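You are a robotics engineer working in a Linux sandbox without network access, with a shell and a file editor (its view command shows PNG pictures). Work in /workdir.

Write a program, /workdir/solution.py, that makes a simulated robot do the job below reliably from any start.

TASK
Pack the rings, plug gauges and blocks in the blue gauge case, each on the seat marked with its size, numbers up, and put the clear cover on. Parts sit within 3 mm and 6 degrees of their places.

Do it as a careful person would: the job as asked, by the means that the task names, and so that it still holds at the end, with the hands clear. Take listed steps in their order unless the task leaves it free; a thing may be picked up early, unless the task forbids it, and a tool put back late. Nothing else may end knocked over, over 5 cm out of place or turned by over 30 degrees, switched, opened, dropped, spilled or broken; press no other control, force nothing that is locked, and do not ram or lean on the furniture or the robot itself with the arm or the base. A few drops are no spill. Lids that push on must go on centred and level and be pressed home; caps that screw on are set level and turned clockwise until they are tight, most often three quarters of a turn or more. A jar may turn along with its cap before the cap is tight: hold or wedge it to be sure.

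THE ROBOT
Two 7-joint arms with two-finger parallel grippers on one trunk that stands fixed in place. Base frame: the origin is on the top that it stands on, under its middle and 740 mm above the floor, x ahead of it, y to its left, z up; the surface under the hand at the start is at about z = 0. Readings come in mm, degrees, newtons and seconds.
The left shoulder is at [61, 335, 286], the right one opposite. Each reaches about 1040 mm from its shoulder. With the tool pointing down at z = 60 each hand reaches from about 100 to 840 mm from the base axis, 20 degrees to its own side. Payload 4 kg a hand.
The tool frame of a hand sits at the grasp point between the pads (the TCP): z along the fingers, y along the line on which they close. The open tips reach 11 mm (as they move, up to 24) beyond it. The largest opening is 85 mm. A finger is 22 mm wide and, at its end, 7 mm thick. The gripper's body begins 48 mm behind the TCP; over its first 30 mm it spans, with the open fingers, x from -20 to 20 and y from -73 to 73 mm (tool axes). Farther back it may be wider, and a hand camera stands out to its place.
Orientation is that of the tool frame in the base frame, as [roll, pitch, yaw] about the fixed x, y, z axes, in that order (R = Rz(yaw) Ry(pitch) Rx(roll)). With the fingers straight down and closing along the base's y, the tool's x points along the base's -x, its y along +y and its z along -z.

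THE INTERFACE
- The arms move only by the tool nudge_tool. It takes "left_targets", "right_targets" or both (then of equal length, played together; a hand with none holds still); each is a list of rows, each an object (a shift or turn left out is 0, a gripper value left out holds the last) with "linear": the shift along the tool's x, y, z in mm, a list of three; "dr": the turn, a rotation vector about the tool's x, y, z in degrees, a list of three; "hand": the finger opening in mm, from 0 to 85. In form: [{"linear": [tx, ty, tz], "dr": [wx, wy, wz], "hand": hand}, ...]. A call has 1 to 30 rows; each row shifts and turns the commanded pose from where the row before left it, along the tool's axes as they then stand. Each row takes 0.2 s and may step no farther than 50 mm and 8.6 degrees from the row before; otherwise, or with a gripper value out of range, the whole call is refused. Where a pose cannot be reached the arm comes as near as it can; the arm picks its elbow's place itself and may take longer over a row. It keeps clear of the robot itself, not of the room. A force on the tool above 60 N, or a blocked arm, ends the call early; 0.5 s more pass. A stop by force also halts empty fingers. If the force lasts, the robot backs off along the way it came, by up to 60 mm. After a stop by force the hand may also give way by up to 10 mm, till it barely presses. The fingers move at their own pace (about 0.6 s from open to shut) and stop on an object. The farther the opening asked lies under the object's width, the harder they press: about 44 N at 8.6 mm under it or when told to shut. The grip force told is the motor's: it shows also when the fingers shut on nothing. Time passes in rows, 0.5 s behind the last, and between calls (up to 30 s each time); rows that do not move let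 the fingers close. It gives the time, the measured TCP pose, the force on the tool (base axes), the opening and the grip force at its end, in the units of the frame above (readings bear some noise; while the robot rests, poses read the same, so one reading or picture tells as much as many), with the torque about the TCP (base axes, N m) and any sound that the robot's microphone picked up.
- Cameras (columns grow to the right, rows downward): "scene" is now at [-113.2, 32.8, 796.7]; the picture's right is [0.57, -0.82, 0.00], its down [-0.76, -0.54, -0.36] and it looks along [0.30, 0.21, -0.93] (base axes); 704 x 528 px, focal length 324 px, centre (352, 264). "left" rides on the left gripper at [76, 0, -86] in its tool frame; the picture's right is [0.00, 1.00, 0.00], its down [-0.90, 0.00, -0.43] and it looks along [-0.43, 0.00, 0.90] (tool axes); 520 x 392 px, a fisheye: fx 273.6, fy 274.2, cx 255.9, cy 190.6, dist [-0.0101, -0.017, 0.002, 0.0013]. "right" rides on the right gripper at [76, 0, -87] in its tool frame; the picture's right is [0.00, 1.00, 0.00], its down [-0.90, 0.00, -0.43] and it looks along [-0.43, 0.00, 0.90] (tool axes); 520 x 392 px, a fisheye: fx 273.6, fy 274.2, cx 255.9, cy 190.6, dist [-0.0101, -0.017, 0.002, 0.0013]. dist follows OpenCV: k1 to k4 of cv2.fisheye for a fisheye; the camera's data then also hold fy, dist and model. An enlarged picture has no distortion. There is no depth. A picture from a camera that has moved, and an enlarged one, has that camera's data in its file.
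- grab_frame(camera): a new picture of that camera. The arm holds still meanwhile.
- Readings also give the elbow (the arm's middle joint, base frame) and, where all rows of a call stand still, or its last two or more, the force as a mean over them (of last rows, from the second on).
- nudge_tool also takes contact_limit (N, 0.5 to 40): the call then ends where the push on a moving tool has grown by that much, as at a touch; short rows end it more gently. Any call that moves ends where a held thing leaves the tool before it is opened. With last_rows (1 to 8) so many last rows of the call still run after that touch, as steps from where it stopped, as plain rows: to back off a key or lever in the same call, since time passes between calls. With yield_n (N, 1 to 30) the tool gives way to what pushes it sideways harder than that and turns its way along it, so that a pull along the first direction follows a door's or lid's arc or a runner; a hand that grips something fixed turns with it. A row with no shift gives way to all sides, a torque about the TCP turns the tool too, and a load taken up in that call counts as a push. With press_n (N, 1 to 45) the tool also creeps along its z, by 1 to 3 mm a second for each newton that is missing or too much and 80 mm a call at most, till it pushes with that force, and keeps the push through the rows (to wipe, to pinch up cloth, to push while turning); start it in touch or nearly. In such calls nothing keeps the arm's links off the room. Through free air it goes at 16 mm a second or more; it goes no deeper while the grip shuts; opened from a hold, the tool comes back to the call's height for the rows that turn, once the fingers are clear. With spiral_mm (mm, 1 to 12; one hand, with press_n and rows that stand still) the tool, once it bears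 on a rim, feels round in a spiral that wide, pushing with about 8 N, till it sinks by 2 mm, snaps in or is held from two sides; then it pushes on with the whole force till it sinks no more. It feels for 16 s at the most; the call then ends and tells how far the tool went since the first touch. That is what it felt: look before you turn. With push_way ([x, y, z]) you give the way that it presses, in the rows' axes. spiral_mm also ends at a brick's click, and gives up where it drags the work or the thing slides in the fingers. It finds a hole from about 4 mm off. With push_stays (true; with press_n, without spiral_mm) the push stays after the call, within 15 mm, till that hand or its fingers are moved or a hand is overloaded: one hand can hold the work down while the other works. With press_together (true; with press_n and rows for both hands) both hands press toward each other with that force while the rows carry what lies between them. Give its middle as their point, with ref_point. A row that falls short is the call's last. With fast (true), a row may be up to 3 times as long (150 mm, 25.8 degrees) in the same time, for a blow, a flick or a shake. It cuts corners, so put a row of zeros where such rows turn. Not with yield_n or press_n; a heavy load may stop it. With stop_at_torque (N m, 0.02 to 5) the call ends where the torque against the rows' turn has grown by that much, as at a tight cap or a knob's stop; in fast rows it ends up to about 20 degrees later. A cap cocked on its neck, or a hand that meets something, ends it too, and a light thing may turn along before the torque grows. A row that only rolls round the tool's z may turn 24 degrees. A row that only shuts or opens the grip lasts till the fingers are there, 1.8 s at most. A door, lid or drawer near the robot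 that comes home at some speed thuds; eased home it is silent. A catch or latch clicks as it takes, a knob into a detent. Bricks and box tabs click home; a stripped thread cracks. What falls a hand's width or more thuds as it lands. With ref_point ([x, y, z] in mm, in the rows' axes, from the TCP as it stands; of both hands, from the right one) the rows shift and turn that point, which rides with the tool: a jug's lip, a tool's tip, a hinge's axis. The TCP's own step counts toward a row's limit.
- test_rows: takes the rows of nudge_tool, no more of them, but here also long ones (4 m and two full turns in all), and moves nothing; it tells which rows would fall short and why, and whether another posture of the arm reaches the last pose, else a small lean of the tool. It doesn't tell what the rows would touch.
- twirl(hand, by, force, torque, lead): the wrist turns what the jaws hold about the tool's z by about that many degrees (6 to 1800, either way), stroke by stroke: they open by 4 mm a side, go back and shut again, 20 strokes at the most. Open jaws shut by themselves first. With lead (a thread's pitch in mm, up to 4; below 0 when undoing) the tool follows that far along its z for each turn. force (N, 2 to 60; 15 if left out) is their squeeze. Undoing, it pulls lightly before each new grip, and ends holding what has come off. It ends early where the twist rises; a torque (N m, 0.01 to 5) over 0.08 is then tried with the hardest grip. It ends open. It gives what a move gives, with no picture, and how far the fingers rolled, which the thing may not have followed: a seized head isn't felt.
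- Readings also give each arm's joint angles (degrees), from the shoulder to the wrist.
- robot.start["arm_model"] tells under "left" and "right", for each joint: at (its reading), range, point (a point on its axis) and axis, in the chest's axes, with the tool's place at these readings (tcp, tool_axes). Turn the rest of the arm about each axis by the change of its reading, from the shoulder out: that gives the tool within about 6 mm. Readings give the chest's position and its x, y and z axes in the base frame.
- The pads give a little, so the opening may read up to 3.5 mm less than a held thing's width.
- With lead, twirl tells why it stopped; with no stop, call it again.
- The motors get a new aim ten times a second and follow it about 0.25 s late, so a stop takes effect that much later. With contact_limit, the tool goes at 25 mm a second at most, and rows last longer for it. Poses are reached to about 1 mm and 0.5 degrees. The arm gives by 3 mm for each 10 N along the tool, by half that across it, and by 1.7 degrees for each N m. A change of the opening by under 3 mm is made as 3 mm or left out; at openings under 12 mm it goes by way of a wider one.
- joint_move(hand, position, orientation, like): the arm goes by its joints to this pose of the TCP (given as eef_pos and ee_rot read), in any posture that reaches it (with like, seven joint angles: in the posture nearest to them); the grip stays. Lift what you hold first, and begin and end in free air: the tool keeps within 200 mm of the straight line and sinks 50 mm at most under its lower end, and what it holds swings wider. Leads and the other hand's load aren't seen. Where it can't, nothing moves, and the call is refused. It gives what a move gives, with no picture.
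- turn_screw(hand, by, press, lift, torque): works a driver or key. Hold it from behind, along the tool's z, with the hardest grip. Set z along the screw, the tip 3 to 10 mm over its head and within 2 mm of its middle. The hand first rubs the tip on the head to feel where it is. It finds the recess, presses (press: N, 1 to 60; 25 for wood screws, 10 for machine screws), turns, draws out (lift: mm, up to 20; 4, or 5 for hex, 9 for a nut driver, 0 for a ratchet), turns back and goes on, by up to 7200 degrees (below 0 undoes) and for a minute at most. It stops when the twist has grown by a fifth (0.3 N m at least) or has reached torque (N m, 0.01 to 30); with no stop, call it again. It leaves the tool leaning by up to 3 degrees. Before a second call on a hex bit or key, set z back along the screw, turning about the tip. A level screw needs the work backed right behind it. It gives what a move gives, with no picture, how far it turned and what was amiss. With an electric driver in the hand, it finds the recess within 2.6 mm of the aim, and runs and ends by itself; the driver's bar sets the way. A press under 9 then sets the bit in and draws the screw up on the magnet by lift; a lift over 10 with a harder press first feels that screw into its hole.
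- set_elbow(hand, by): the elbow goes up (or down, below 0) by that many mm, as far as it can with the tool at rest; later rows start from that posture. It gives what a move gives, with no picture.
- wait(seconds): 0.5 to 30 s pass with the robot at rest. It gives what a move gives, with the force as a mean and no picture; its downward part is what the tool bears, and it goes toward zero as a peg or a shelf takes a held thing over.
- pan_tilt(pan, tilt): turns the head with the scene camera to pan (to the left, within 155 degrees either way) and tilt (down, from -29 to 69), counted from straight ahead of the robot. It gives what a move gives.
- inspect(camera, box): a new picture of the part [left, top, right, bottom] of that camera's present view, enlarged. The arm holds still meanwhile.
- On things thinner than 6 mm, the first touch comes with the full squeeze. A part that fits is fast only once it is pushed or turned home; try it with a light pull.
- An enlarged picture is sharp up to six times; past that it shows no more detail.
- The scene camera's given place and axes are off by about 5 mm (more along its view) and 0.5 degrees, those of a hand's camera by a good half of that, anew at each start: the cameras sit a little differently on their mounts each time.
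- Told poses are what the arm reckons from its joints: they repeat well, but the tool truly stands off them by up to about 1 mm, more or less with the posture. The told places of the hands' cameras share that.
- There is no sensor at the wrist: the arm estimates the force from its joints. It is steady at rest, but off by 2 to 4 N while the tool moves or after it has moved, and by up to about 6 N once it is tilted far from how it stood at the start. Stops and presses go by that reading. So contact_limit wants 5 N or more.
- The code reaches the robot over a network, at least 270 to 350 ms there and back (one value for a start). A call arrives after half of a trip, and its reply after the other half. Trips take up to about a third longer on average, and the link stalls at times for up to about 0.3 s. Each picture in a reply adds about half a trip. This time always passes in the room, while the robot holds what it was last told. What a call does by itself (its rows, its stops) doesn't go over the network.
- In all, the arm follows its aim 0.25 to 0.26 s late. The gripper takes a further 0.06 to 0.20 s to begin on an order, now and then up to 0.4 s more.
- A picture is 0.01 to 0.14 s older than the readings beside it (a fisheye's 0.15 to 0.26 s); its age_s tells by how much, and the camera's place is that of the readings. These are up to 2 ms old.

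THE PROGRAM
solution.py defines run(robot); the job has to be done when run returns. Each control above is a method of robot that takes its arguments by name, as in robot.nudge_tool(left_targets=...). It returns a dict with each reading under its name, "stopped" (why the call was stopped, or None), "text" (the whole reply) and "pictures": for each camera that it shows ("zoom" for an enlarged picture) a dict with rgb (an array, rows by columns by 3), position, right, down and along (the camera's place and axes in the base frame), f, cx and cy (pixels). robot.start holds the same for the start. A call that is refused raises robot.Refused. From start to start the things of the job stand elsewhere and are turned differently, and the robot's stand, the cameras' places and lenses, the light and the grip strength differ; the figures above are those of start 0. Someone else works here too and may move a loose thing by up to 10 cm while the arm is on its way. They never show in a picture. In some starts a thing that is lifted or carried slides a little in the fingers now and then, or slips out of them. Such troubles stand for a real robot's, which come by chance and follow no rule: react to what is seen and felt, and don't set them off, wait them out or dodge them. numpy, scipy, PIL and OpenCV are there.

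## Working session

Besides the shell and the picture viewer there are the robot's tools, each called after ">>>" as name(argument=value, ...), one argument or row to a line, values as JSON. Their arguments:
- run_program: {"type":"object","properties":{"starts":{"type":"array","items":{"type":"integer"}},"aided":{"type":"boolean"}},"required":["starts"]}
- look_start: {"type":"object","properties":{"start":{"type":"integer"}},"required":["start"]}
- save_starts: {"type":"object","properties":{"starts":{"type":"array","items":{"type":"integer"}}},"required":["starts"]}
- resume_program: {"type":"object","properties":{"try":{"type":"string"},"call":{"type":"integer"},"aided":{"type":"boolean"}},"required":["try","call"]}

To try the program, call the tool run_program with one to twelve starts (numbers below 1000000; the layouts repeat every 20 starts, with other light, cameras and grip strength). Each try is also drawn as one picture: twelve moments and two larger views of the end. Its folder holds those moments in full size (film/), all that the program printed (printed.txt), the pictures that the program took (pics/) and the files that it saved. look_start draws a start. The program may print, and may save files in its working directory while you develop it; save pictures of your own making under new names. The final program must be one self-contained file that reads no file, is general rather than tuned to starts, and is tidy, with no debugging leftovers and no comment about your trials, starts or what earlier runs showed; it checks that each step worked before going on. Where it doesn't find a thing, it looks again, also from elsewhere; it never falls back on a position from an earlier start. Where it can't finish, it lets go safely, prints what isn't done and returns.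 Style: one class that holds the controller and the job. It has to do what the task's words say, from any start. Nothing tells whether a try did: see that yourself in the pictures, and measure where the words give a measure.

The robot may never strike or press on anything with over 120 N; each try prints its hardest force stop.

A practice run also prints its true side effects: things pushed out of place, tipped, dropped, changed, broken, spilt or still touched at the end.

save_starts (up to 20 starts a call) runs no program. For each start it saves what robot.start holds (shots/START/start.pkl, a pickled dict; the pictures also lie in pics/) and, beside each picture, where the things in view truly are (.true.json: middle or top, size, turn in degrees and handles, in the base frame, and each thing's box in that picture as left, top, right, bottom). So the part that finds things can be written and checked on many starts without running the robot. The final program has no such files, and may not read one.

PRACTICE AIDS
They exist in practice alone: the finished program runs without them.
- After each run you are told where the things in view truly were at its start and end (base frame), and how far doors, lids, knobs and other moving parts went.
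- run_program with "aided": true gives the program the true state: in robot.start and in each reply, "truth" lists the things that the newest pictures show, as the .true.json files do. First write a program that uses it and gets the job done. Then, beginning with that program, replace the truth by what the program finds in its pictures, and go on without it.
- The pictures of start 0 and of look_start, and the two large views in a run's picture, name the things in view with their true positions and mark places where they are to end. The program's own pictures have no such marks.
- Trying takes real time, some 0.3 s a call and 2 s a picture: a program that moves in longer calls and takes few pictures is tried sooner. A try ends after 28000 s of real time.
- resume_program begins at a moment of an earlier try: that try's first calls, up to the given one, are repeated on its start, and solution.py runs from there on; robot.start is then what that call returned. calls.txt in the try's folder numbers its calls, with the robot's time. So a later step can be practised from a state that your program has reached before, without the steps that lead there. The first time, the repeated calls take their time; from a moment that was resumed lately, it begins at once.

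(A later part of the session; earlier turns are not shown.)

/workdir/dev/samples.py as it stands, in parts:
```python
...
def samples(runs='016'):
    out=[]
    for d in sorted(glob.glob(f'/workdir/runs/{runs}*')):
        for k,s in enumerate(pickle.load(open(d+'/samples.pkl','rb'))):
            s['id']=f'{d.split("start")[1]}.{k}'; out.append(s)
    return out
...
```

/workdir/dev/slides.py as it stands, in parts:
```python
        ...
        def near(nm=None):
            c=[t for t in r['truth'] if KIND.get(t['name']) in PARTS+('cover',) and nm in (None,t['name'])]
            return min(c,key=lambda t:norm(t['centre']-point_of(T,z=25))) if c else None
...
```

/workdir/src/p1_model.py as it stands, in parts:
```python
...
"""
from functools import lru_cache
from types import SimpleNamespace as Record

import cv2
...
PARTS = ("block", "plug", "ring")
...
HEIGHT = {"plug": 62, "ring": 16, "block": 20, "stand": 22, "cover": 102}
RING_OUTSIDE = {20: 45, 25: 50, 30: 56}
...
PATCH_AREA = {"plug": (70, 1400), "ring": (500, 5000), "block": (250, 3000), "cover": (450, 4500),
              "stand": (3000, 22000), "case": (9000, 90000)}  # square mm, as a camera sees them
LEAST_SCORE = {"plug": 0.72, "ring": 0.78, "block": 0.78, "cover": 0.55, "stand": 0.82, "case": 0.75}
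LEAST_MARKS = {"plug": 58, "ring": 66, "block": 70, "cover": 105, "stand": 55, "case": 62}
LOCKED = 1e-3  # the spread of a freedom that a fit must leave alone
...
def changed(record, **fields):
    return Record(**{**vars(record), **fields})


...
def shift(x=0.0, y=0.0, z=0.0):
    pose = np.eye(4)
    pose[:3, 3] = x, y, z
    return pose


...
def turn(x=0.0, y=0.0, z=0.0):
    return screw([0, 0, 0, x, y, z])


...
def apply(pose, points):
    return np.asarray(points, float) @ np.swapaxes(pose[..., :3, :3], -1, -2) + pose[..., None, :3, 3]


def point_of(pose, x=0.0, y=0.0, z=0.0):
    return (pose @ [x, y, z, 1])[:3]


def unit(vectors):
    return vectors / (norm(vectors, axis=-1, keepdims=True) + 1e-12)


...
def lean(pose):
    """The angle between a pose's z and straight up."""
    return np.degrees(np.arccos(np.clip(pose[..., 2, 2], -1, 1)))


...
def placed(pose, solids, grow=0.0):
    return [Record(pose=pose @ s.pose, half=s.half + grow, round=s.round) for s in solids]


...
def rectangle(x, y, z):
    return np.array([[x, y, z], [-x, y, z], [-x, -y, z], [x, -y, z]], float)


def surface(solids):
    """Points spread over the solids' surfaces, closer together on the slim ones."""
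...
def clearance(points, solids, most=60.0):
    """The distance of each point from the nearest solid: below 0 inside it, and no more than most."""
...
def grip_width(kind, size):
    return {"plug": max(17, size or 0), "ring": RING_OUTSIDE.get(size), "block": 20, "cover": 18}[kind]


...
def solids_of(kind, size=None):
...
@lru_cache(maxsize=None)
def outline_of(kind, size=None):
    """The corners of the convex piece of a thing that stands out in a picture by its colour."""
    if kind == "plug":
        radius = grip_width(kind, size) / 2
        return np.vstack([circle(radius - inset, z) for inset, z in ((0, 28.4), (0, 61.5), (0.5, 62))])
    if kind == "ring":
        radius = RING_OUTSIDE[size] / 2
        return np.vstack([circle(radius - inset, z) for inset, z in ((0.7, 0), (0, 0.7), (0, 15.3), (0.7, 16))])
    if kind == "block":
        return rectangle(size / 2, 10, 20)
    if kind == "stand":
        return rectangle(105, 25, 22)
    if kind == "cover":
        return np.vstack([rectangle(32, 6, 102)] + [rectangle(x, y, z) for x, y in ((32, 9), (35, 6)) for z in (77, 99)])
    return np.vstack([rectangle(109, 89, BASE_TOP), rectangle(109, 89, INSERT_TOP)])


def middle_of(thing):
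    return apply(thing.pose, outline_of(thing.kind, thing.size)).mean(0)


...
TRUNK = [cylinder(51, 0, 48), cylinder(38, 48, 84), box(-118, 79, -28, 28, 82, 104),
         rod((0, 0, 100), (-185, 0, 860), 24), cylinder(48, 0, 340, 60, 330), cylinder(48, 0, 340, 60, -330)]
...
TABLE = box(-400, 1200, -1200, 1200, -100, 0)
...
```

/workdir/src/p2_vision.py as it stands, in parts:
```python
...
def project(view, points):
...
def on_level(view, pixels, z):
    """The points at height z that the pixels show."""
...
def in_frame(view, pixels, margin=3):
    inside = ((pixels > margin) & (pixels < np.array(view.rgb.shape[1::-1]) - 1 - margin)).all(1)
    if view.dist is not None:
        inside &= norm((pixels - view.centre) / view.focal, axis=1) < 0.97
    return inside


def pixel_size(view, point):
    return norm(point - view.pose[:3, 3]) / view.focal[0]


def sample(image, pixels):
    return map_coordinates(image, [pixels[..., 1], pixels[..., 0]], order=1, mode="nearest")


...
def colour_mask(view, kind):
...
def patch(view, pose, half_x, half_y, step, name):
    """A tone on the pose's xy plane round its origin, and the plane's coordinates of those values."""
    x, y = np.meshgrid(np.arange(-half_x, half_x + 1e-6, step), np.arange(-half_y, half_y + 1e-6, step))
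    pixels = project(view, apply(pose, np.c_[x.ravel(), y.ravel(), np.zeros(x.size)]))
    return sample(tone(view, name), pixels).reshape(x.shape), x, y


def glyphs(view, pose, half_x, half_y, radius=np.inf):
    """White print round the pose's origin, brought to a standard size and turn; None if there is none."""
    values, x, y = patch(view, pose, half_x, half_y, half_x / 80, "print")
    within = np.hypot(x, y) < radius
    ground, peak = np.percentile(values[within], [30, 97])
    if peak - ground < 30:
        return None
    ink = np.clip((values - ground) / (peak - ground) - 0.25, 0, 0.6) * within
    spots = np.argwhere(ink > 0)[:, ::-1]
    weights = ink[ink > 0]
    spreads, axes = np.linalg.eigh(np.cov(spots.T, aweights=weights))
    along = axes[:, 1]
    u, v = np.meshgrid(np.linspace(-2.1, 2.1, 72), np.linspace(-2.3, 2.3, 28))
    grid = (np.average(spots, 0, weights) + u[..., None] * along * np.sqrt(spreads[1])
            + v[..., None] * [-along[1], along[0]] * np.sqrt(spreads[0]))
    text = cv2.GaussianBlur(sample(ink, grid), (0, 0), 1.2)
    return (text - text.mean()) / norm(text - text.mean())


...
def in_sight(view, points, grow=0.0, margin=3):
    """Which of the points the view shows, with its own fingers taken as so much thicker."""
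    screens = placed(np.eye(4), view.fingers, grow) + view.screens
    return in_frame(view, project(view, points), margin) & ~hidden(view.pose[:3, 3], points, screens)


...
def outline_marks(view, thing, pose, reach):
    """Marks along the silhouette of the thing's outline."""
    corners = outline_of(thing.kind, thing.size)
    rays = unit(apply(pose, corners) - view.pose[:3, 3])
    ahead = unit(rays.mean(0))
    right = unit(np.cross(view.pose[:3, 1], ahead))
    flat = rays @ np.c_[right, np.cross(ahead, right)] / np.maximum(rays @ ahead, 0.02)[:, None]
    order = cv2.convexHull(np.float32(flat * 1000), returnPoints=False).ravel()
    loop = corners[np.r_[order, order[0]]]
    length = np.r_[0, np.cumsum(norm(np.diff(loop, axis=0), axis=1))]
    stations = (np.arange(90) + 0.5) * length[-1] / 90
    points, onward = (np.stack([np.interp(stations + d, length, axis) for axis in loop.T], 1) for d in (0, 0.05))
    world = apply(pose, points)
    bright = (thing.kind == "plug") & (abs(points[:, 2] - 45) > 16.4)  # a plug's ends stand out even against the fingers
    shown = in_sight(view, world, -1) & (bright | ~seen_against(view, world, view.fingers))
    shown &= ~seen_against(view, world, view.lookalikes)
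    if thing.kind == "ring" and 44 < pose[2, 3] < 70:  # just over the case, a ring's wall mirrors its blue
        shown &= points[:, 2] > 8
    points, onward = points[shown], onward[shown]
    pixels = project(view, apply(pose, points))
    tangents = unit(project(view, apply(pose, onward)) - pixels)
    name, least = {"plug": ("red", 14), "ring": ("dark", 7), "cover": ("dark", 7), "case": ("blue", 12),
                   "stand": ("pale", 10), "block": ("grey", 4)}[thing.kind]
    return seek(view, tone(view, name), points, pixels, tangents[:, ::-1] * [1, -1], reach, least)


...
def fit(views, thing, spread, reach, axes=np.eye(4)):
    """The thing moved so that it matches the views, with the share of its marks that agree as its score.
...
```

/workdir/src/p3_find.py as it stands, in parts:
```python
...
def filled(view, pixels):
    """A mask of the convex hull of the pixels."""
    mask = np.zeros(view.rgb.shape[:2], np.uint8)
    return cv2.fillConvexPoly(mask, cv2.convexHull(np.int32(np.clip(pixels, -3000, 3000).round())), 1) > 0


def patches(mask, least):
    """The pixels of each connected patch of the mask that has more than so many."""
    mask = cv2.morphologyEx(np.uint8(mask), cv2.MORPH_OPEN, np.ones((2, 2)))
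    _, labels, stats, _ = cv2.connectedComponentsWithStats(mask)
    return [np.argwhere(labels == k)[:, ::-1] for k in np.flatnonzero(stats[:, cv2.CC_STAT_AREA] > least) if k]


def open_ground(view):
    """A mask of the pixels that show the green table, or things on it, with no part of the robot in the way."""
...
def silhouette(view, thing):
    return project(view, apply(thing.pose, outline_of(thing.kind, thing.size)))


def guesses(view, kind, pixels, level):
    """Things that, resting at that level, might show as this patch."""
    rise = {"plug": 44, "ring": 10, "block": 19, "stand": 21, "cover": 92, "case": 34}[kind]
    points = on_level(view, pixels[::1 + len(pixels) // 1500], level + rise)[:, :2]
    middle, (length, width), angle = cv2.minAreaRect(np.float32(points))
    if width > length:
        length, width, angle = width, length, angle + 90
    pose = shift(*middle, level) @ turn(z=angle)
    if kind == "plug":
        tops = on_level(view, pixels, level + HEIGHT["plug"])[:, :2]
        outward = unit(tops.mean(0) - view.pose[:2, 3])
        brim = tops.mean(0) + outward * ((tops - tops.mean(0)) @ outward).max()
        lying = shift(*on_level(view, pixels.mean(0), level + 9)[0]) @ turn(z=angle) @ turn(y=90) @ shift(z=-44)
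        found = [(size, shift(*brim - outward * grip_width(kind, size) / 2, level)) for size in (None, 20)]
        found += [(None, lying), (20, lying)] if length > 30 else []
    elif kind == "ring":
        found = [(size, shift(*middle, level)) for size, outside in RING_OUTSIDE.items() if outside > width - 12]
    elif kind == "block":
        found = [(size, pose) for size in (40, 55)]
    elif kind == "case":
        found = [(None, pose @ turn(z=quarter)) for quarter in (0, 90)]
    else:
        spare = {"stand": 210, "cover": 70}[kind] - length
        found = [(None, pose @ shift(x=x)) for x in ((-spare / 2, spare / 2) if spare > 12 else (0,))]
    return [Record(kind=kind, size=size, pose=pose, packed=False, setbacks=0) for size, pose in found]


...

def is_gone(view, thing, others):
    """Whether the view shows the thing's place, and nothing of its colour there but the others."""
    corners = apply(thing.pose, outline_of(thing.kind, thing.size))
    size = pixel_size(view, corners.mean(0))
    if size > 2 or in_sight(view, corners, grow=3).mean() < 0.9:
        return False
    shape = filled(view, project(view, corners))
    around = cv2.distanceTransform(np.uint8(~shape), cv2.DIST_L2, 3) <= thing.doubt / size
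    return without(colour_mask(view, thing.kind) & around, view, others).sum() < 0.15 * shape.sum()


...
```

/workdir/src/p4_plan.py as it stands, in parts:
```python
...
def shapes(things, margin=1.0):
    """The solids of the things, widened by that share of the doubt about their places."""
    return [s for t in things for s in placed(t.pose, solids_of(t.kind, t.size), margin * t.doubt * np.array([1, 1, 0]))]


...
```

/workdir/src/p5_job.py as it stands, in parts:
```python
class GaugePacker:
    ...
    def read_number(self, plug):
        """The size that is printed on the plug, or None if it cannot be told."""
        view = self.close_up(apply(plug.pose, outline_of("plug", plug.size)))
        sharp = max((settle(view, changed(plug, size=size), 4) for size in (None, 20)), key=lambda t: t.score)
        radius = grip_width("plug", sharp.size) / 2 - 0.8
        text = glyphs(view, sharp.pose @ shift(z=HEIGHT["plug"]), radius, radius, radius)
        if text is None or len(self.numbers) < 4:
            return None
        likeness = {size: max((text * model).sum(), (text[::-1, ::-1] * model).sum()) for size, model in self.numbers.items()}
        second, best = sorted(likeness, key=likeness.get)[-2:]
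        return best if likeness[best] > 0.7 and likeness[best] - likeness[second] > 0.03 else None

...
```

View /workdir/pics/b.png

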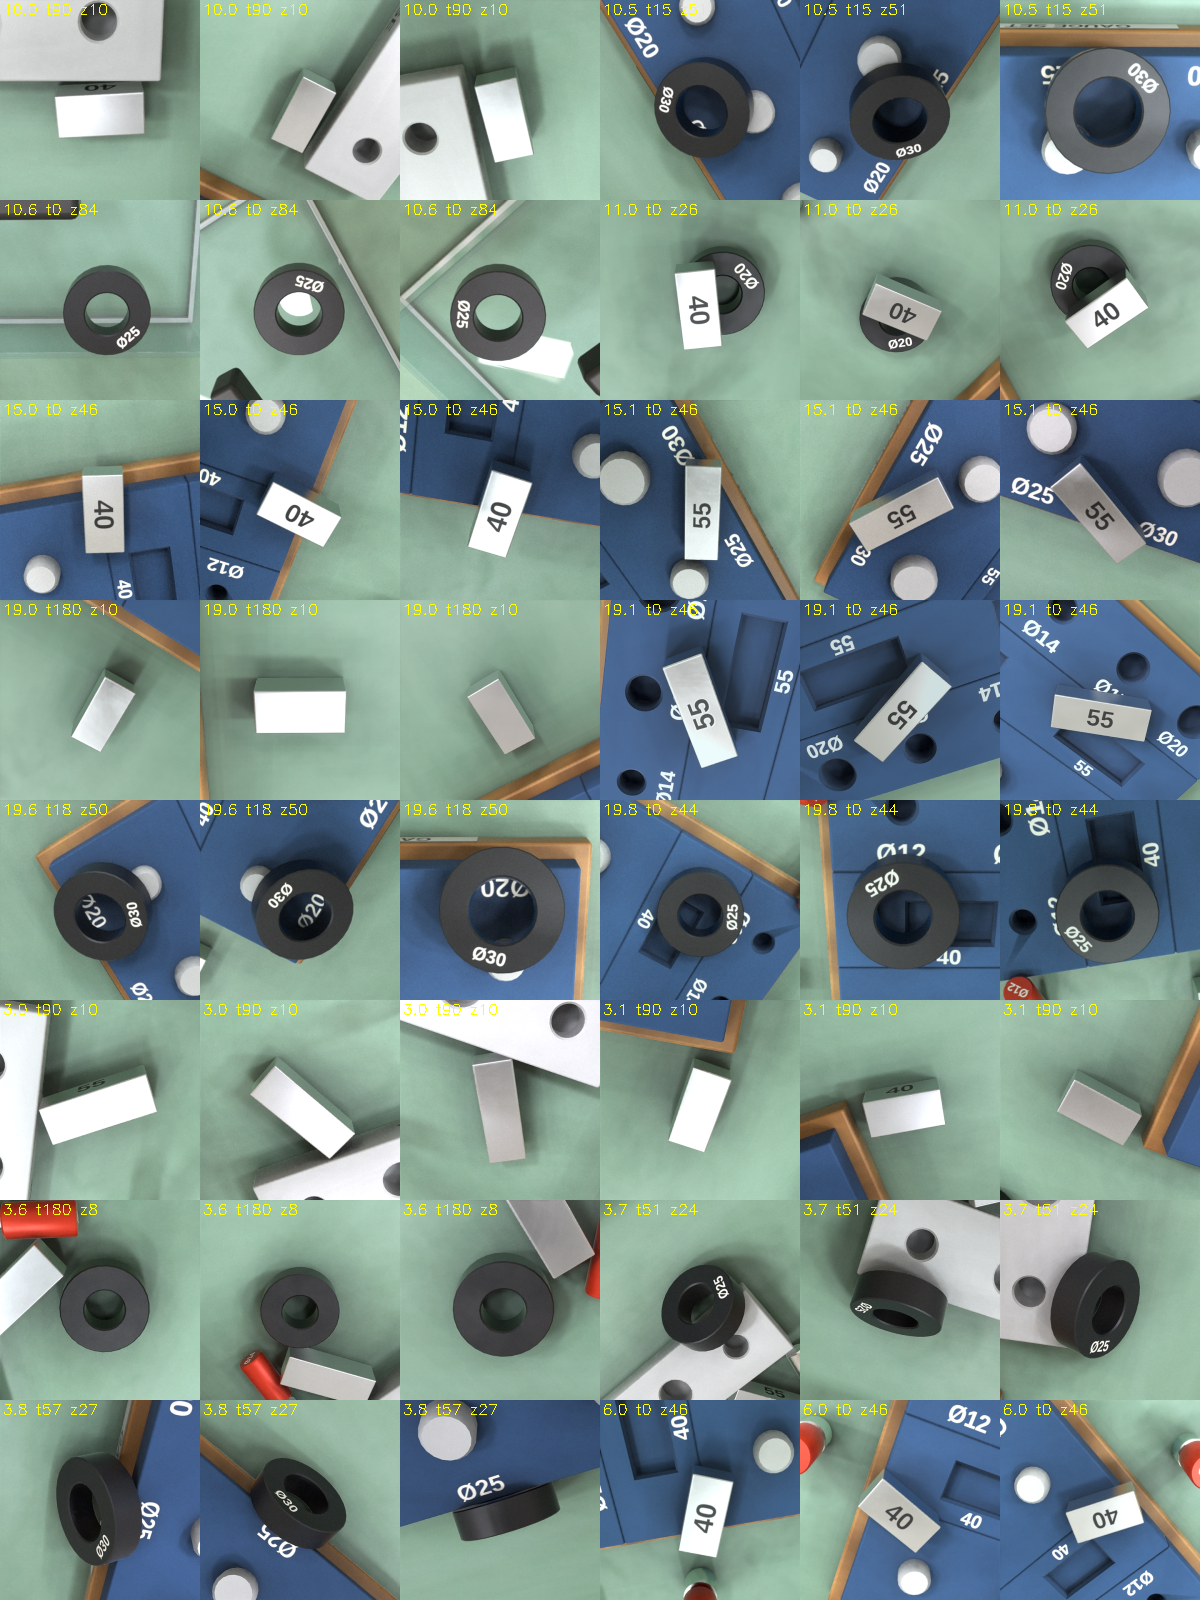

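View /workdir/pics/a.png

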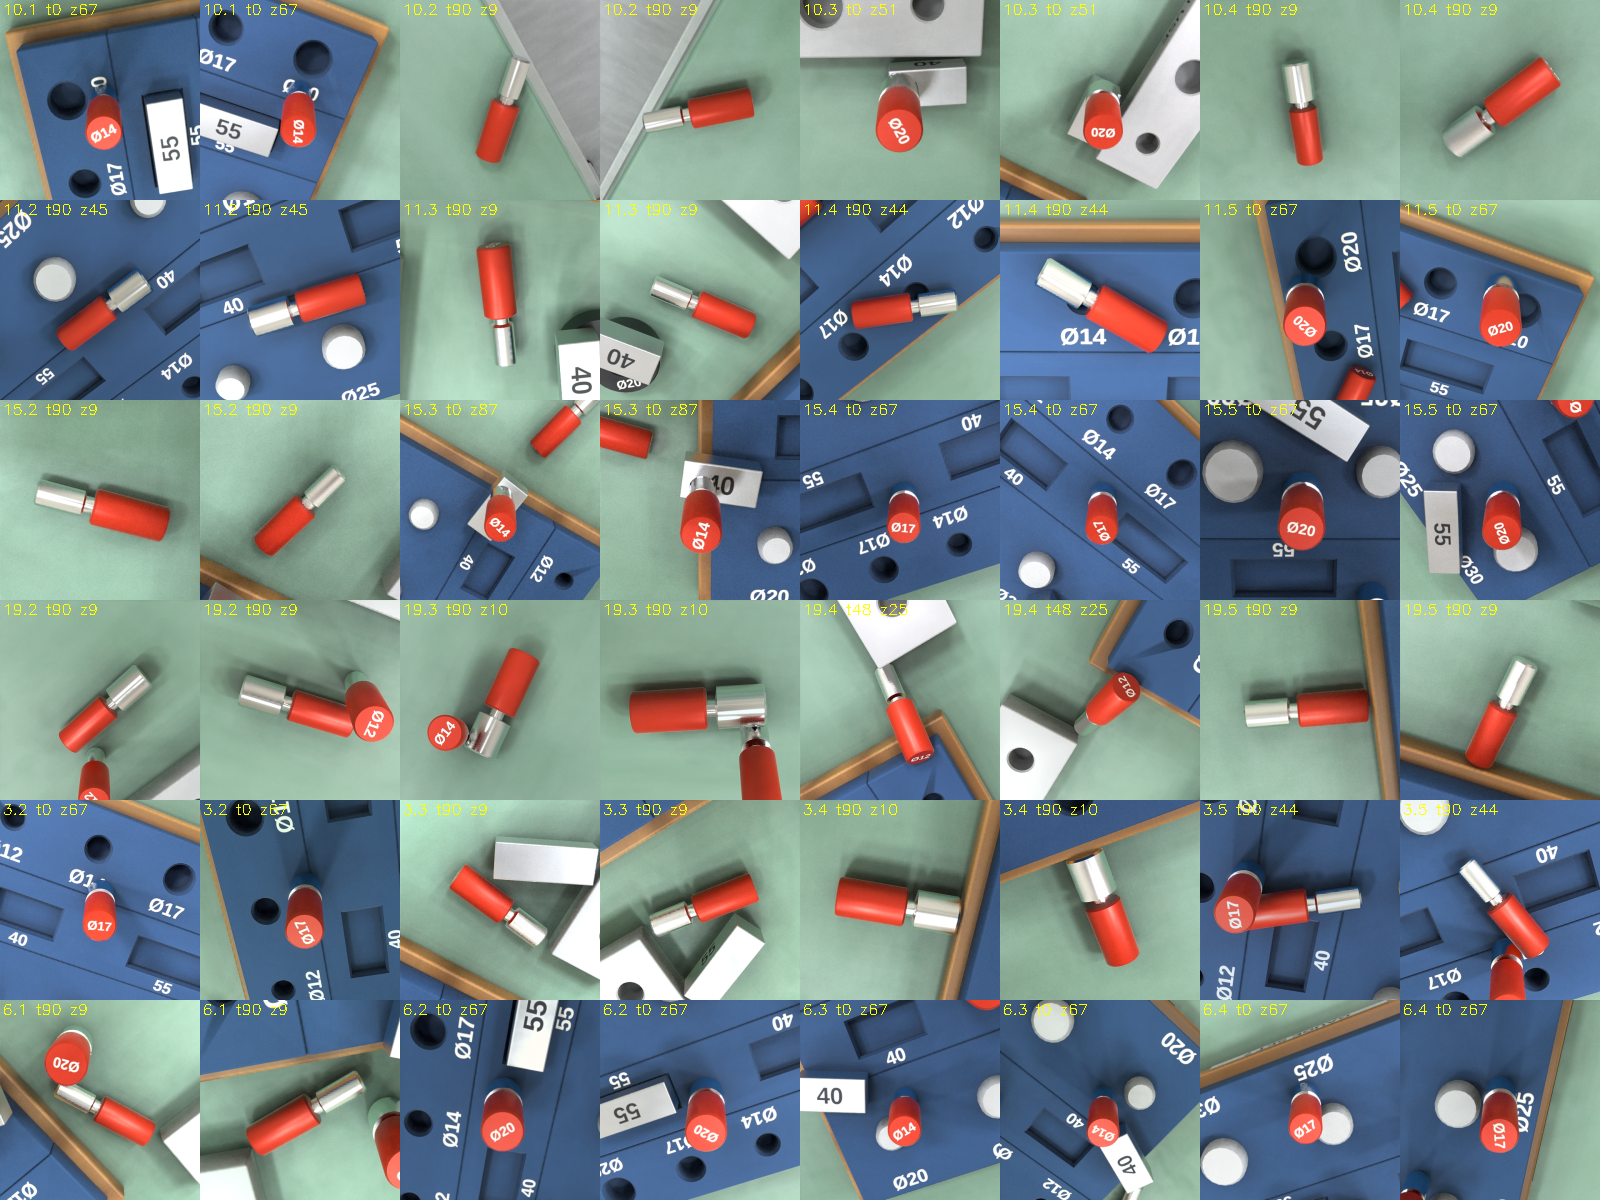

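```bash
cd /workdir && cp -r src /tmp/src_015 && python3 - <<'E'
import re
def edit(p,*pairs):
    s=open(p).read()
    for a,b in pairs:
        assert a in s,(p,a)
        s=s.replace(a,b)
    open(p,'w').write(s)

edit('src/p1_model.py',
('''def outline_of(kind, size=None):
    """The corners of the convex piece of a thing that stands out in a picture by its colour."""
''','''def corners_of(kind, size=None):
'''),
('''        return rectangle(size / 2, 10, 20)
''','''        return np.vstack([rectangle(size / 2, 10, z) for z in (0, 20)])
'''),
('''def middle_of(thing):
    return apply(thing.pose, outline_of(thing.kind, thing.size)).mean(0)
''','''def outline_of(thing):
    """The corners of the convex piece of a thing that stands out by its colour; of a block, the face that is up."""
    corners, up = corners_of(thing.kind, thing.size), thing.pose[2, :3]
    if thing.kind == "block":
        axis = abs(up).argmax()
        return corners[(corners[:, axis] - corners[:, axis].mean()) * up[axis] > 0]
    return corners


def middle_of(thing):
    return apply(thing.pose, outline_of(thing)).mean(0)


def skin_of(thing):
    """Points spread over a thing, in its own frame."""
    return surface(solids_of(thing.kind, thing.size))


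def bottom_of(thing):
    return apply(thing.pose, np.vstack([skin_of(thing), outline_of(thing)]))[:, 2].min()


def new_thing(kind, size, pose, state="loose"):
    """A thing is "loose" (upright on the table), "glimpsed" (a mere patch of its colour), "suspect" (it may not
    lie as noted), "measured" (its pose is known from several sides, however it lies) or "packed"."""
    return Record(kind=kind, size=size, pose=pose, state=state, doubt=20, setbacks=0)


def turnovers(thing):
    """The poses in which a part has the same outline but its number elsewhere, the most upright first."""
    centre = shift(z=corners_of(thing.kind, thing.size)[:, 2].max() - {"plug": 16.8, "ring": 8, "block": 10}[thing.kind])
    angles = range(0, 360, 90 if thing.kind == "block" else 180)
    return sorted((thing.pose @ centre @ turn(x=angle) @ inv(centre) for angle in angles), key=lean)
'''))
for p in ('src/p2_vision.py','src/p3_find.py','src/p5_job.py','dev/lib.py'):
    s=open(p).read()
    s=re.sub(r'outline_of\((\w+)\.kind, ?\1\.size\)',r'outline_of(\1)',s).replace('outline_of("plug", plug.size)','outline_of(plug)')
    open(p,'w').write(s)
edit('src/p2_vision.py',
('''    if thing.kind == "ring" and 44 < pose[2, 3] < 70:  # just over the case, a ring's wall mirrors its blue
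        shown &= points[:, 2] > 8
''','''    if thing.kind == "ring" and pose[2, 3] < 70 and pixel_size(view, pose[:3, 3]) < 0.55:
        shown &= points[:, 2] > 8  # held just over the case, a ring's wall mirrors its blue
'''),
('''def glyphs(view''','''def inkiness(view, thing):
    """How strongly print shows on the face of a ring or block where its number belongs."""
    face = thing.pose @ shift(z=HEIGHT[thing.kind])
    if unit(view.pose[:3, 3] - face[:3, 3]) @ face[:3, 2] < 0.25:
        return 0.0
    if thing.kind == "ring":
        radius = RING_OUTSIDE[thing.size] / 2
        values, x, y = patch(view, face, radius, radius, 0.5, "print")
        within = (np.hypot(x, y) > thing.size / 2 + 2) & (np.hypot(x, y) < radius - 2)
    else:
        values, x, y = patch(view, face, 14, 7.5, 0.5, "print")
        within = (abs(x) < 9) & (abs(y) < 6)
    within &= in_sight(view, apply(face, np.c_[x.ravel(), y.ravel(), np.zeros(x.size)]), grow=1).reshape(x.shape)
    ground = cv2.morphologyEx(values, cv2.MORPH_OPEN if thing.kind == "ring" else cv2.MORPH_CLOSE, np.ones((11, 11)))
    strokes = np.sort((abs(values - ground) / (np.maximum(values, ground) + 25) * within).ravel())
    return strokes[-100:].mean()


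def glyphs(view'''))

s=open('src/p3_find.py').read()
a=s.index('def guesses'); b=s.index('def is_gone')
s=s[:a]+'''def guesses(view, kind, pixels):
    """Things that, standing on the table, might show as this patch."""
    rise = {"plug": 44, "ring": 10, "block": 19, "stand": 21, "cover": 92, "case": 34}[kind]
    points = on_level(view, pixels[::1 + len(pixels) // 1500], rise)[:, :2]
    middle, (length, width), angle = cv2.minAreaRect(np.float32(points))
    if width > length:
        length, width, angle = width, length, angle + 90
    pose = shift(*middle) @ turn(z=angle)
    if kind == "plug":
        tops = on_level(view, pixels, HEIGHT["plug"])[:, :2]
        outward = unit(tops.mean(0) - view.pose[:2, 3])
        brim = tops.mean(0) + outward * ((tops - tops.mean(0)) @ outward).max()
        found = [(size, shift(*brim - outward * grip_width(kind, size) / 2)) for size in (None, 20)]
    elif kind == "ring":
        found = [(size, shift(*middle)) for size, outside in RING_OUTSIDE.items() if outside > width - 12]
    elif kind == "block":
        found = [(size, pose) for size in (40, 55)]
    elif kind == "case":
        found = [(None, pose @ turn(z=quarter)) for quarter in (0, 90)]
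    else:
        spare = {"stand": 210, "cover": 70}[kind] - length
        found = [(None, pose @ shift(x=x)) for x in ((-spare / 2, spare / 2) if spare > 12 else (0,))]
    return [new_thing(kind, size, pose) for size, pose in found]


def settle(view, thing, reach):
    """The thing slid and turned on what it rests on, till it matches the view."""
    spins = thing.kind not in ("plug", "ring") or lean(thing.pose) > 45
    depth = LOCKED if thing.kind in PARTS else view.accuracy * norm(view.pose[:3, 3] - thing.pose[:3, 3])
    seen = fit([view], thing, [reach, reach, depth, LOCKED, LOCKED, 8 if spins else LOCKED], reach)
    seen.pose[2, 3] = thing.pose[2, 3]
    return seen


def area_of(view, pixels):
    return len(pixels) * pixel_size(view, on_level(view, pixels.mean(0), 30)[0]) ** 2


def explain(view, ground, kinds, pixels, platforms):
    """The thing of one of these kinds, standing clear of the platforms, that best accounts for the patch, or None."""
    shape, best, best_merit = filled(view, pixels) & ground, None, 0.35
    for kind in kinds:
        for guess in guesses(view, kind, pixels) if PATCH_AREA[kind][0] < area_of(view, pixels) < PATCH_AREA[kind][1] else []:
            thing = settle(view, guess, 9 if kind in PARTS else 16)
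            drawn = filled(view, silhouette(view, thing)) & ground
            merit = thing.score * min(1, (drawn & shape).sum() / (drawn | shape).sum() + 0.25)
            if merit > best_merit and (kind not in PARTS or clearance(point_of(thing.pose, z=8)[None], platforms + TRUNK)[0] > 0):
                best, best_merit = thing, merit
    return best if best and best.score > LEAST_SCORE[best.kind] and best.seen >= LEAST_MARKS[best.kind] else None


def without(mask, view, things):
    """The mask less what these things cover: of the case only its posts, and of the cover its handle."""
    for thing in things:
        solids = solids_of(thing.kind, thing.size)
        pieces = {"case": [[post] for post in solids[2:]], "cover": [solids[1:]]}.get(thing.kind, [solids])
        for points in (apply(thing.pose, surface(piece)) for piece in pieces):
            if in_frame(view, project(view, points.mean(0)[None]), -60)[0]:
                mask = mask & (cv2.dilate(np.uint8(filled(view, project(view, points))), np.ones((7, 7))) == 0)
    return mask


def sightings(view, families, platforms, known):
    """The things that the view shows standing on the table, but for the known ones."""
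    ground, found = open_ground(view), []
    for kinds in families:
        mask = without(colour_mask(view, kinds[0]) & ground, view, [t for t in known if t.kind in kinds])
        for pixels in sorted(patches(mask, 12), key=len, reverse=True):
            thing = mask[pixels[:, 1], pixels[:, 0]].mean() > 0.5 and explain(view, ground, kinds, pixels, platforms)
            if thing:
                found.append(thing)
                mask = without(mask, view, [thing])
    return found


def glimpses(view, kind, things):
    """The middles of the patches that may be a thing of that kind, and that none of the things accounts for."""
    lookalikes = {"plug": ("plug",), "block": ("block", "stand", "case", "plug")}.get(kind, ("ring", "cover"))
    mask = without(colour_mask(view, kind) & open_ground(view), view, [t for t in things if t.kind in lookalikes])
    return [pixels.mean(0) for pixels in patches(mask, 12) if PATCH_AREA[kind][0] < area_of(view, pixels) < PATCH_AREA[kind][1]]


def off_ray(view, pixel):
    """The matrix that gives, from a point's place relative to the eye, its offset from the ray through that pixel."""
    ray = unit(on_level(view, pixel, 0)[0] - view.pose[:3, 3])
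    return np.eye(3) - np.outer(ray, ray)


def triangulate(views, kind, things, near):
    """The point near this one at which the views glimpse a thing of that kind."""
    def offset(view, across, point):
        return norm(across @ (point - view.pose[:3, 3]))

    rays = [[off_ray(view, pixel) for pixel in glimpses(view, kind, things)] for view in views]
    best, least = near, np.inf
    for first, across in [(view, across) for view, some in zip(views, rays) for across in some]:
        for z in range(8, 125, 8):
            point = near - across @ (near - first.pose[:3, 3])
            point = first.pose[:3, 3] + (point - first.pose[:3, 3]) * (z - first.pose[2, 3]) / (point[2] - first.pose[2, 3])
            gaps = [min([offset(view, other, point) for other in some] + [14]) for view, some in zip(views, rays)]
            cost = sum(gaps) + 0.15 * norm(point[:2] - near[:2]) + 0.02 * abs(z - near[2])
            if cost < least and norm(point[:2] - near[:2]) < 60:
                best, least = point, cost
    return best


def unlikeliness(thing, supports):
    """A cost for a pose in which the thing would float, or sink into what it rests on."""
    return 0.015 * np.clip(abs(clearance(apply(thing.pose, skin_of(thing)), supports).min()) - 2.5, 0, 10)


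def however_it_lies(views, kind, sizes, middle, supports):
    """The thing of that kind, about that middle, that best matches the views."""
    pitches = {"plug": (0, 45, 90), "ring": (0, 25, 55, 85), "block": (0, 90), "cover": (0,)}[kind]
    free, fits = [6, 6, 6, 15, 15, 15], []
    for size, pitch in product(sizes, pitches):
        for yaw in range(0, 180, 30) if kind in ("block", "cover") else range(0, 360 if pitch else 1, 45):
            guess = new_thing(kind, size, turn(z=yaw) @ turn(y=pitch), "measured")
            guess.pose[:3, 3] = middle - middle_of(guess)
            fits.append(fit(views, guess, free, 11))
    fits = [fit(views, thing, free, 4) for thing in sorted(fits, key=lambda t: -t.score)[:8]]
    if kind == "plug":
        fits = [changed(thing, pose=pose) for thing in fits for pose in turnovers(thing) if lean(pose) < 115]
    best = max(fits, key=lambda t: t.score - unlikeliness(t, supports) + 0.2 * steeliness(views, t))
    return squared_up(views, best)


def steeliness(views, thing):
    """How much steel the views show where a toppled plug has its pin, less how much they show beyond its head."""
    if thing.kind != "plug" or lean(thing.pose) < 60:
        return 0.0
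    shares = []
    for heights in (np.arange(5, 20), np.arange(70, 85)):
        points = apply(thing.pose, np.outer(heights, [0, 0, 1]))
        shares.append(np.mean([sample(np.float32(colour_mask(view, "block")), project(view, points)) * in_sight(view, points)
                               for view in views]))
    return shares[0] - shares[1]


def squared_up(views, thing):
    """The thing with one of its axes plumb if it is nearly so, and if it is round, with its y level."""
    rotation, middle = thing.pose[:3, :3], middle_of(thing)
    if thing.kind in ("plug", "ring"):
        rotation = (turn(z=np.degrees(np.arctan2(rotation[1, 2], rotation[0, 2]))) @ turn(y=lean(thing.pose)))[:3, :3]
    axis = abs(rotation[2]).argmax()
    up = rotation[:, axis] * np.sign(rotation[2, axis])
    plumb = up[2] > np.cos(np.radians(4))
    pose = np.eye(4)
    pose[:3, :3] = Rotation.align_vectors([[0, 0, 1]], [up])[0].as_matrix() @ rotation if plumb else rotation
    pose[:3, 3] = middle - middle_of(changed(thing, pose=pose))
    return fit(views, changed(thing, pose=pose), [2, 2, 2, LOCKED, LOCKED, 2], 3)


'''+s[b:]
open('src/p3_find.py','w').write(s)
edit('src/p1_model.py',('from functools import lru_cache\n','from functools import lru_cache\nfrom itertools import product\n'))
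E
cat > dev/t_odd.py <<'E'
import sys; from samples import *; from lib import *; from replay import sheet
rng=np.random.default_rng(0); imgs=[]
for s in samples(sys.argv[1]):
    if not s['views'] or s['kind'] not in sys.argv[2].split(','): continue
    kind=s['kind']; t0=time.time()
    things=[t for t in s['things'] if not hasattr(t,'junk')]
    for v in s['views']: v.rgb=v.rgb.astype(np.float32)
    flat=[x for x in shapes([t for t in things if t.kind in('case','stand')],0) if not x.round]
    views=[changed(v,screens=v.screens+placed(np.eye(4),flat,-1.5)+shapes([t for t in things if t.kind in PARTS],0.5)) for v in s['views'][::2]]
    true=np.array(s['true']['centre']); near=np.r_[true[:2]+rng.normal(0,8,2),25 if kind!='cover' else 100]
    m=triangulate(s['views'][::2],kind,things,near)
    sizes={'plug':(None,20),'ring':(20,25,30),'block':(40,55),'cover':(None,)}[kind]
    t=however_it_lies(views,kind,sizes,m,[TABLE]+shapes(things,0))
    ink=''
    if kind in('ring','block'):
        ink=' | '.join(f'{lean(p):.0f}: '+' '.join(f'{inkiness(v,changed(t,pose=p)):.2f}' for v in s['views']) for p in turnovers(t) if lean(p)<125)
    e=point_of(t.pose,z=HEIGHT[kind]/2)-true
    print(s['id'],kind,s['size'],t.size,f"tilt {s['true']['tilt']} est {lean(t.pose):.0f} s{t.score:.2f} n{t.seen} err",np.round(e,1),f'tri {norm(m-middle_of(t)):.0f} {time.time()-t0:.0f}s',ink)
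E
cd dev; python3 t_odd.py 016 ring,block > /tmp/a1.txt 2>&1 & python3 t_odd.py 016 plug,cover > /tmp/a2.txt 2>&1; wait; cat /tmp/a1.txt /tmp/a2.txt | cut -c1-210
```

```text
10.0 block 40 40 tilt 90 est 0 s0.99 n270 err [ 1.7  2.1 -0.4] tri 4 2s 0: 0.00 0.01 0.02 0.02 0.01 0.01 | 90: 0.00 0.00 0.00 0.00 0.00 0.00 | 90: 0.00 0.00 0.00 0.00 0.00 0.00
10.5 ring 30 30 tilt 15 est 16 s0.78 n270 err [ 1.4  1.6 -0.8] tri 4 3s 16: 0.33 0.70 0.29 0.70 0.30 0.45
10.6 ring 25 25 tilt 0 est 0 s0.84 n270 err [ 2.5  0.1 -0.2] tri 5 3s 0: 0.29 0.69 0.26 0.63 0.27 0.62
11.0 block 40 40 tilt 0 est 0 s0.93 n270 err [-0.3  0.6 -0.9] tri 5 1s 0: 0.32 0.62 0.38 0.59 0.43 0.66 | 90: 0.00 0.00 0.00 0.00 0.00 0.00 | 90: 0.00 0.00 0.02 0.02 0.00 0.00
15.0 block 40 40 tilt 0 est 0 s0.94 n270 err [-0.2 -0.1 -1. ] tri 1 1s 0: 0.28 0.64 0.38 0.68 0.34 0.66 | 90: 0.00 0.00 0.02 0.06 0.00 0.00 | 90: 0.00 0.00 0.00 0.00 0.00 0.00
15.1 block 55 55 tilt 0 est 0 s0.93 n270 err [-0.6 -0.1 -0.8] tri 1 1s 0: 0.29 0.62 0.34 0.65 0.31 0.59 | 90: 0.00 0.00 0.00 0.00 0.00 0.00 | 90: 0.00 0.00 0.01 0.04 0.00 0.00
19.0 block 40 40 tilt 180 est 0 s0.98 n270 err [-1.3 -0.9 -0.5] tri 5 2s 0: 0.00 0.03 0.00 0.00 0.01 0.01 | 90: 0.00 0.00 0.00 0.00 0.00 0.00 | 90: 0.00 0.00 0.02 0.02 0.00 0.00
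19.1 block 55 55 tilt 0 est 0 s0.98 n270 err [-1.2 -1.3 -0.9] tri 1 1s 0: 0.41 0.57 0.41 0.61 0.42 0.59 | 90: 0.00 0.00 0.00 0.00 0.00 0.00 | 90: 0.00 0.00 0.00 0.00 0.06 0.01
19.6 ring 30 30 tilt 18 est 19 s0.77 n270 err [ 1.1 -0.3 -1.2] tri 3 3s 19: 0.30 0.70 0.32 0.70 0.31 0.66
19.8 ring 25 25 tilt 0 est 0 s0.77 n270 err [ 0.4  0.2 -0.3] tri 4 3s 0: 0.24 0.64 0.27 0.66 0.19 0.57
3.0 block 55 55 tilt 90 est 0 s0.94 n259 err [-1.6 -0.2 -1.1] tri 5 2s 0: 0.01 0.00 0.00 0.00 0.01 0.02 | 90: 0.00 0.00 0.00 0.00 0.00 0.00 | 90: 0.00 0.00 0.00 0.00 0.00 0.00
3.1 block 40 40 tilt 90 est 0 s0.94 n270 err [-1.4 -0.4 -0.4] tri 5 2s 0: 0.00 0.00 0.01 0.01 0.01 0.02 | 90: 0.00 0.00 0.00 0.00 0.02 0.03 | 90: 0.00 0.00 0.14 0.43 0.00 0.00
3.6 ring 20 20 tilt 180 est 0 s0.81 n270 err [-0.9  1.  -0.2] tri 2 3s 0: 0.05 0.06 0.04 0.06 0.05 0.06
3.7 ring 25 25 tilt 51 est 51 s0.87 n270 err [-0.8  0.  -0.8] tri 4 3s 51: 0.30 0.77 0.28 0.71 0.31 0.75
3.8 ring 30 30 tilt 57 est 57 s0.67 n270 err [-0.7  0.3  0.5] tri 5 3s 57: 0.35 0.71 0.34 0.75 0.00 0.00 | 123: 0.00 0.00 0.00 0.00 0.00 0.00
6.0 block 40 40 tilt 0 est 0 s0.97 n270 err [ 0.7 -0.   0.1] tri 1 2s 0: 0.28 0.63 0.33 0.59 0.34 0.62 | 90: 0.00 0.00 0.00 0.00 0.00 0.00 | 90: 0.00 0.00 0.00 0.00 0.08 0.03
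10.1 plug 14 None tilt 0 est 0 s0.96 n270 err [2.1 1.5 0.2] tri 1 2s 
10.2 plug 12 None tilt 90 est 90 s0.77 n270 err [ 2.4  1.6 -0.1] tri 14 2s 
10.3 plug 20 20 tilt 0 est 0 s0.82 n270 err [ 1.6  1.9 -0.4] tri 2 2s 
10.4 plug 17 None tilt 90 est 90 s0.83 n270 err [0.3 1.4 0.1] tri 9 2s 
11.2 plug 17 None tilt 90 est 90 s0.78 n270 err [-0.6  0.4  0.1] tri 8 2s 
11.3 plug 12 None tilt 90 est 90 s0.79 n270 err [-0.3  1.3 -0.4] tri 8 2s 
11.4 plug 14 None tilt 90 est 90 s0.84 n270 err [-0.6  1.2  1.1] tri 7 2s 
11.5 plug 20 20 tilt 0 est 0 s0.86 n270 err [-0.8  0.1 -0.9] tri 3 2s 
15.2 plug 12 None tilt 90 est 90 s0.80 n270 err [-0.2 -0.6 -0.7] tri 10 2s 
15.3 plug 14 None tilt 0 est 0 s0.83 n270 err [ 0.1 -0.4 -0.3] tri 6 2s 
15.4 plug 17 None tilt 0 est 0 s0.96 n270 err [-0.5  0.3 -0.4] tri 2 2s 
15.5 plug 20 20 tilt 0 est 0 s0.96 n270 err [ 0.1  0.6 -1.2] tri 3 2s 
15.9 cover None None tilt 14 est 14 s0.80 n555 err [-0.3  0.1  0.3] tri 28 1s 
19.2 plug 17 None tilt 90 est 90 s0.78 n254 err [-0.6 -1.5 -0.6] tri 10 2s 
19.3 plug 20 20 tilt 90 est 90 s0.84 n213 err [-0.4 -1.1 -0.4] tri 12 2s 
19.4 plug 12 None tilt 48 est 47 s0.95 n270 err [-1.1 -1.  -1.3] tri 6 2s 
19.5 plug 14 None tilt 90 est 95 s0.81 n270 err [ 1.7 -0.   0.9] tri 6 2s 
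19.9 cover None None tilt 10 est 10 s0.80 n550 err [ 0.6  0.8 -0.1] tri 11 1s 
3.2 plug 17 None tilt 0 est 0 s0.91 n270 err [-1.  -0.2 -1. ] tri 3 2s 
3.3 plug 14 None tilt 90 est 90 s0.83 n270 err [-1.5  0.5 -0.6] tri 12 2s 
3.4 plug 20 20 tilt 90 est 95 s0.80 n270 err [-0.7 -0.3  1.7] tri 11 2s 
3.5 plug 12 None tilt 90 est 20 s0.42 n270 err [-28.7   8.1  21.7] tri 20 2s 
3.9 cover None None tilt 10 est 10 s0.85 n549 err [-0.3  0.3 -0. ] tri 29 1s 
6.1 plug 12 None tilt 90 est 86 s0.76 n270 err [ 1.1 -0.1 -1. ] tri 7 2s 
6.2 plug 20 20 tilt 0 est 0 s0.96 n270 err [ 1.3 -0.  -0.6] tri 2 2s 
6.3 plug 14 None tilt 0 est 0 s0.97 n270 err [ 1.7 -0.4 -0.6] tri 3 2s 
6.4 plug 17 None tilt 0 est 0 s0.94 n270 err [0.5 0.3 0.4] tri 1 2s 
6.8 cover None None tilt 6 est 6 s0.81 n558 err [-0.2  0.2  1.1] tri 20 1s 
```

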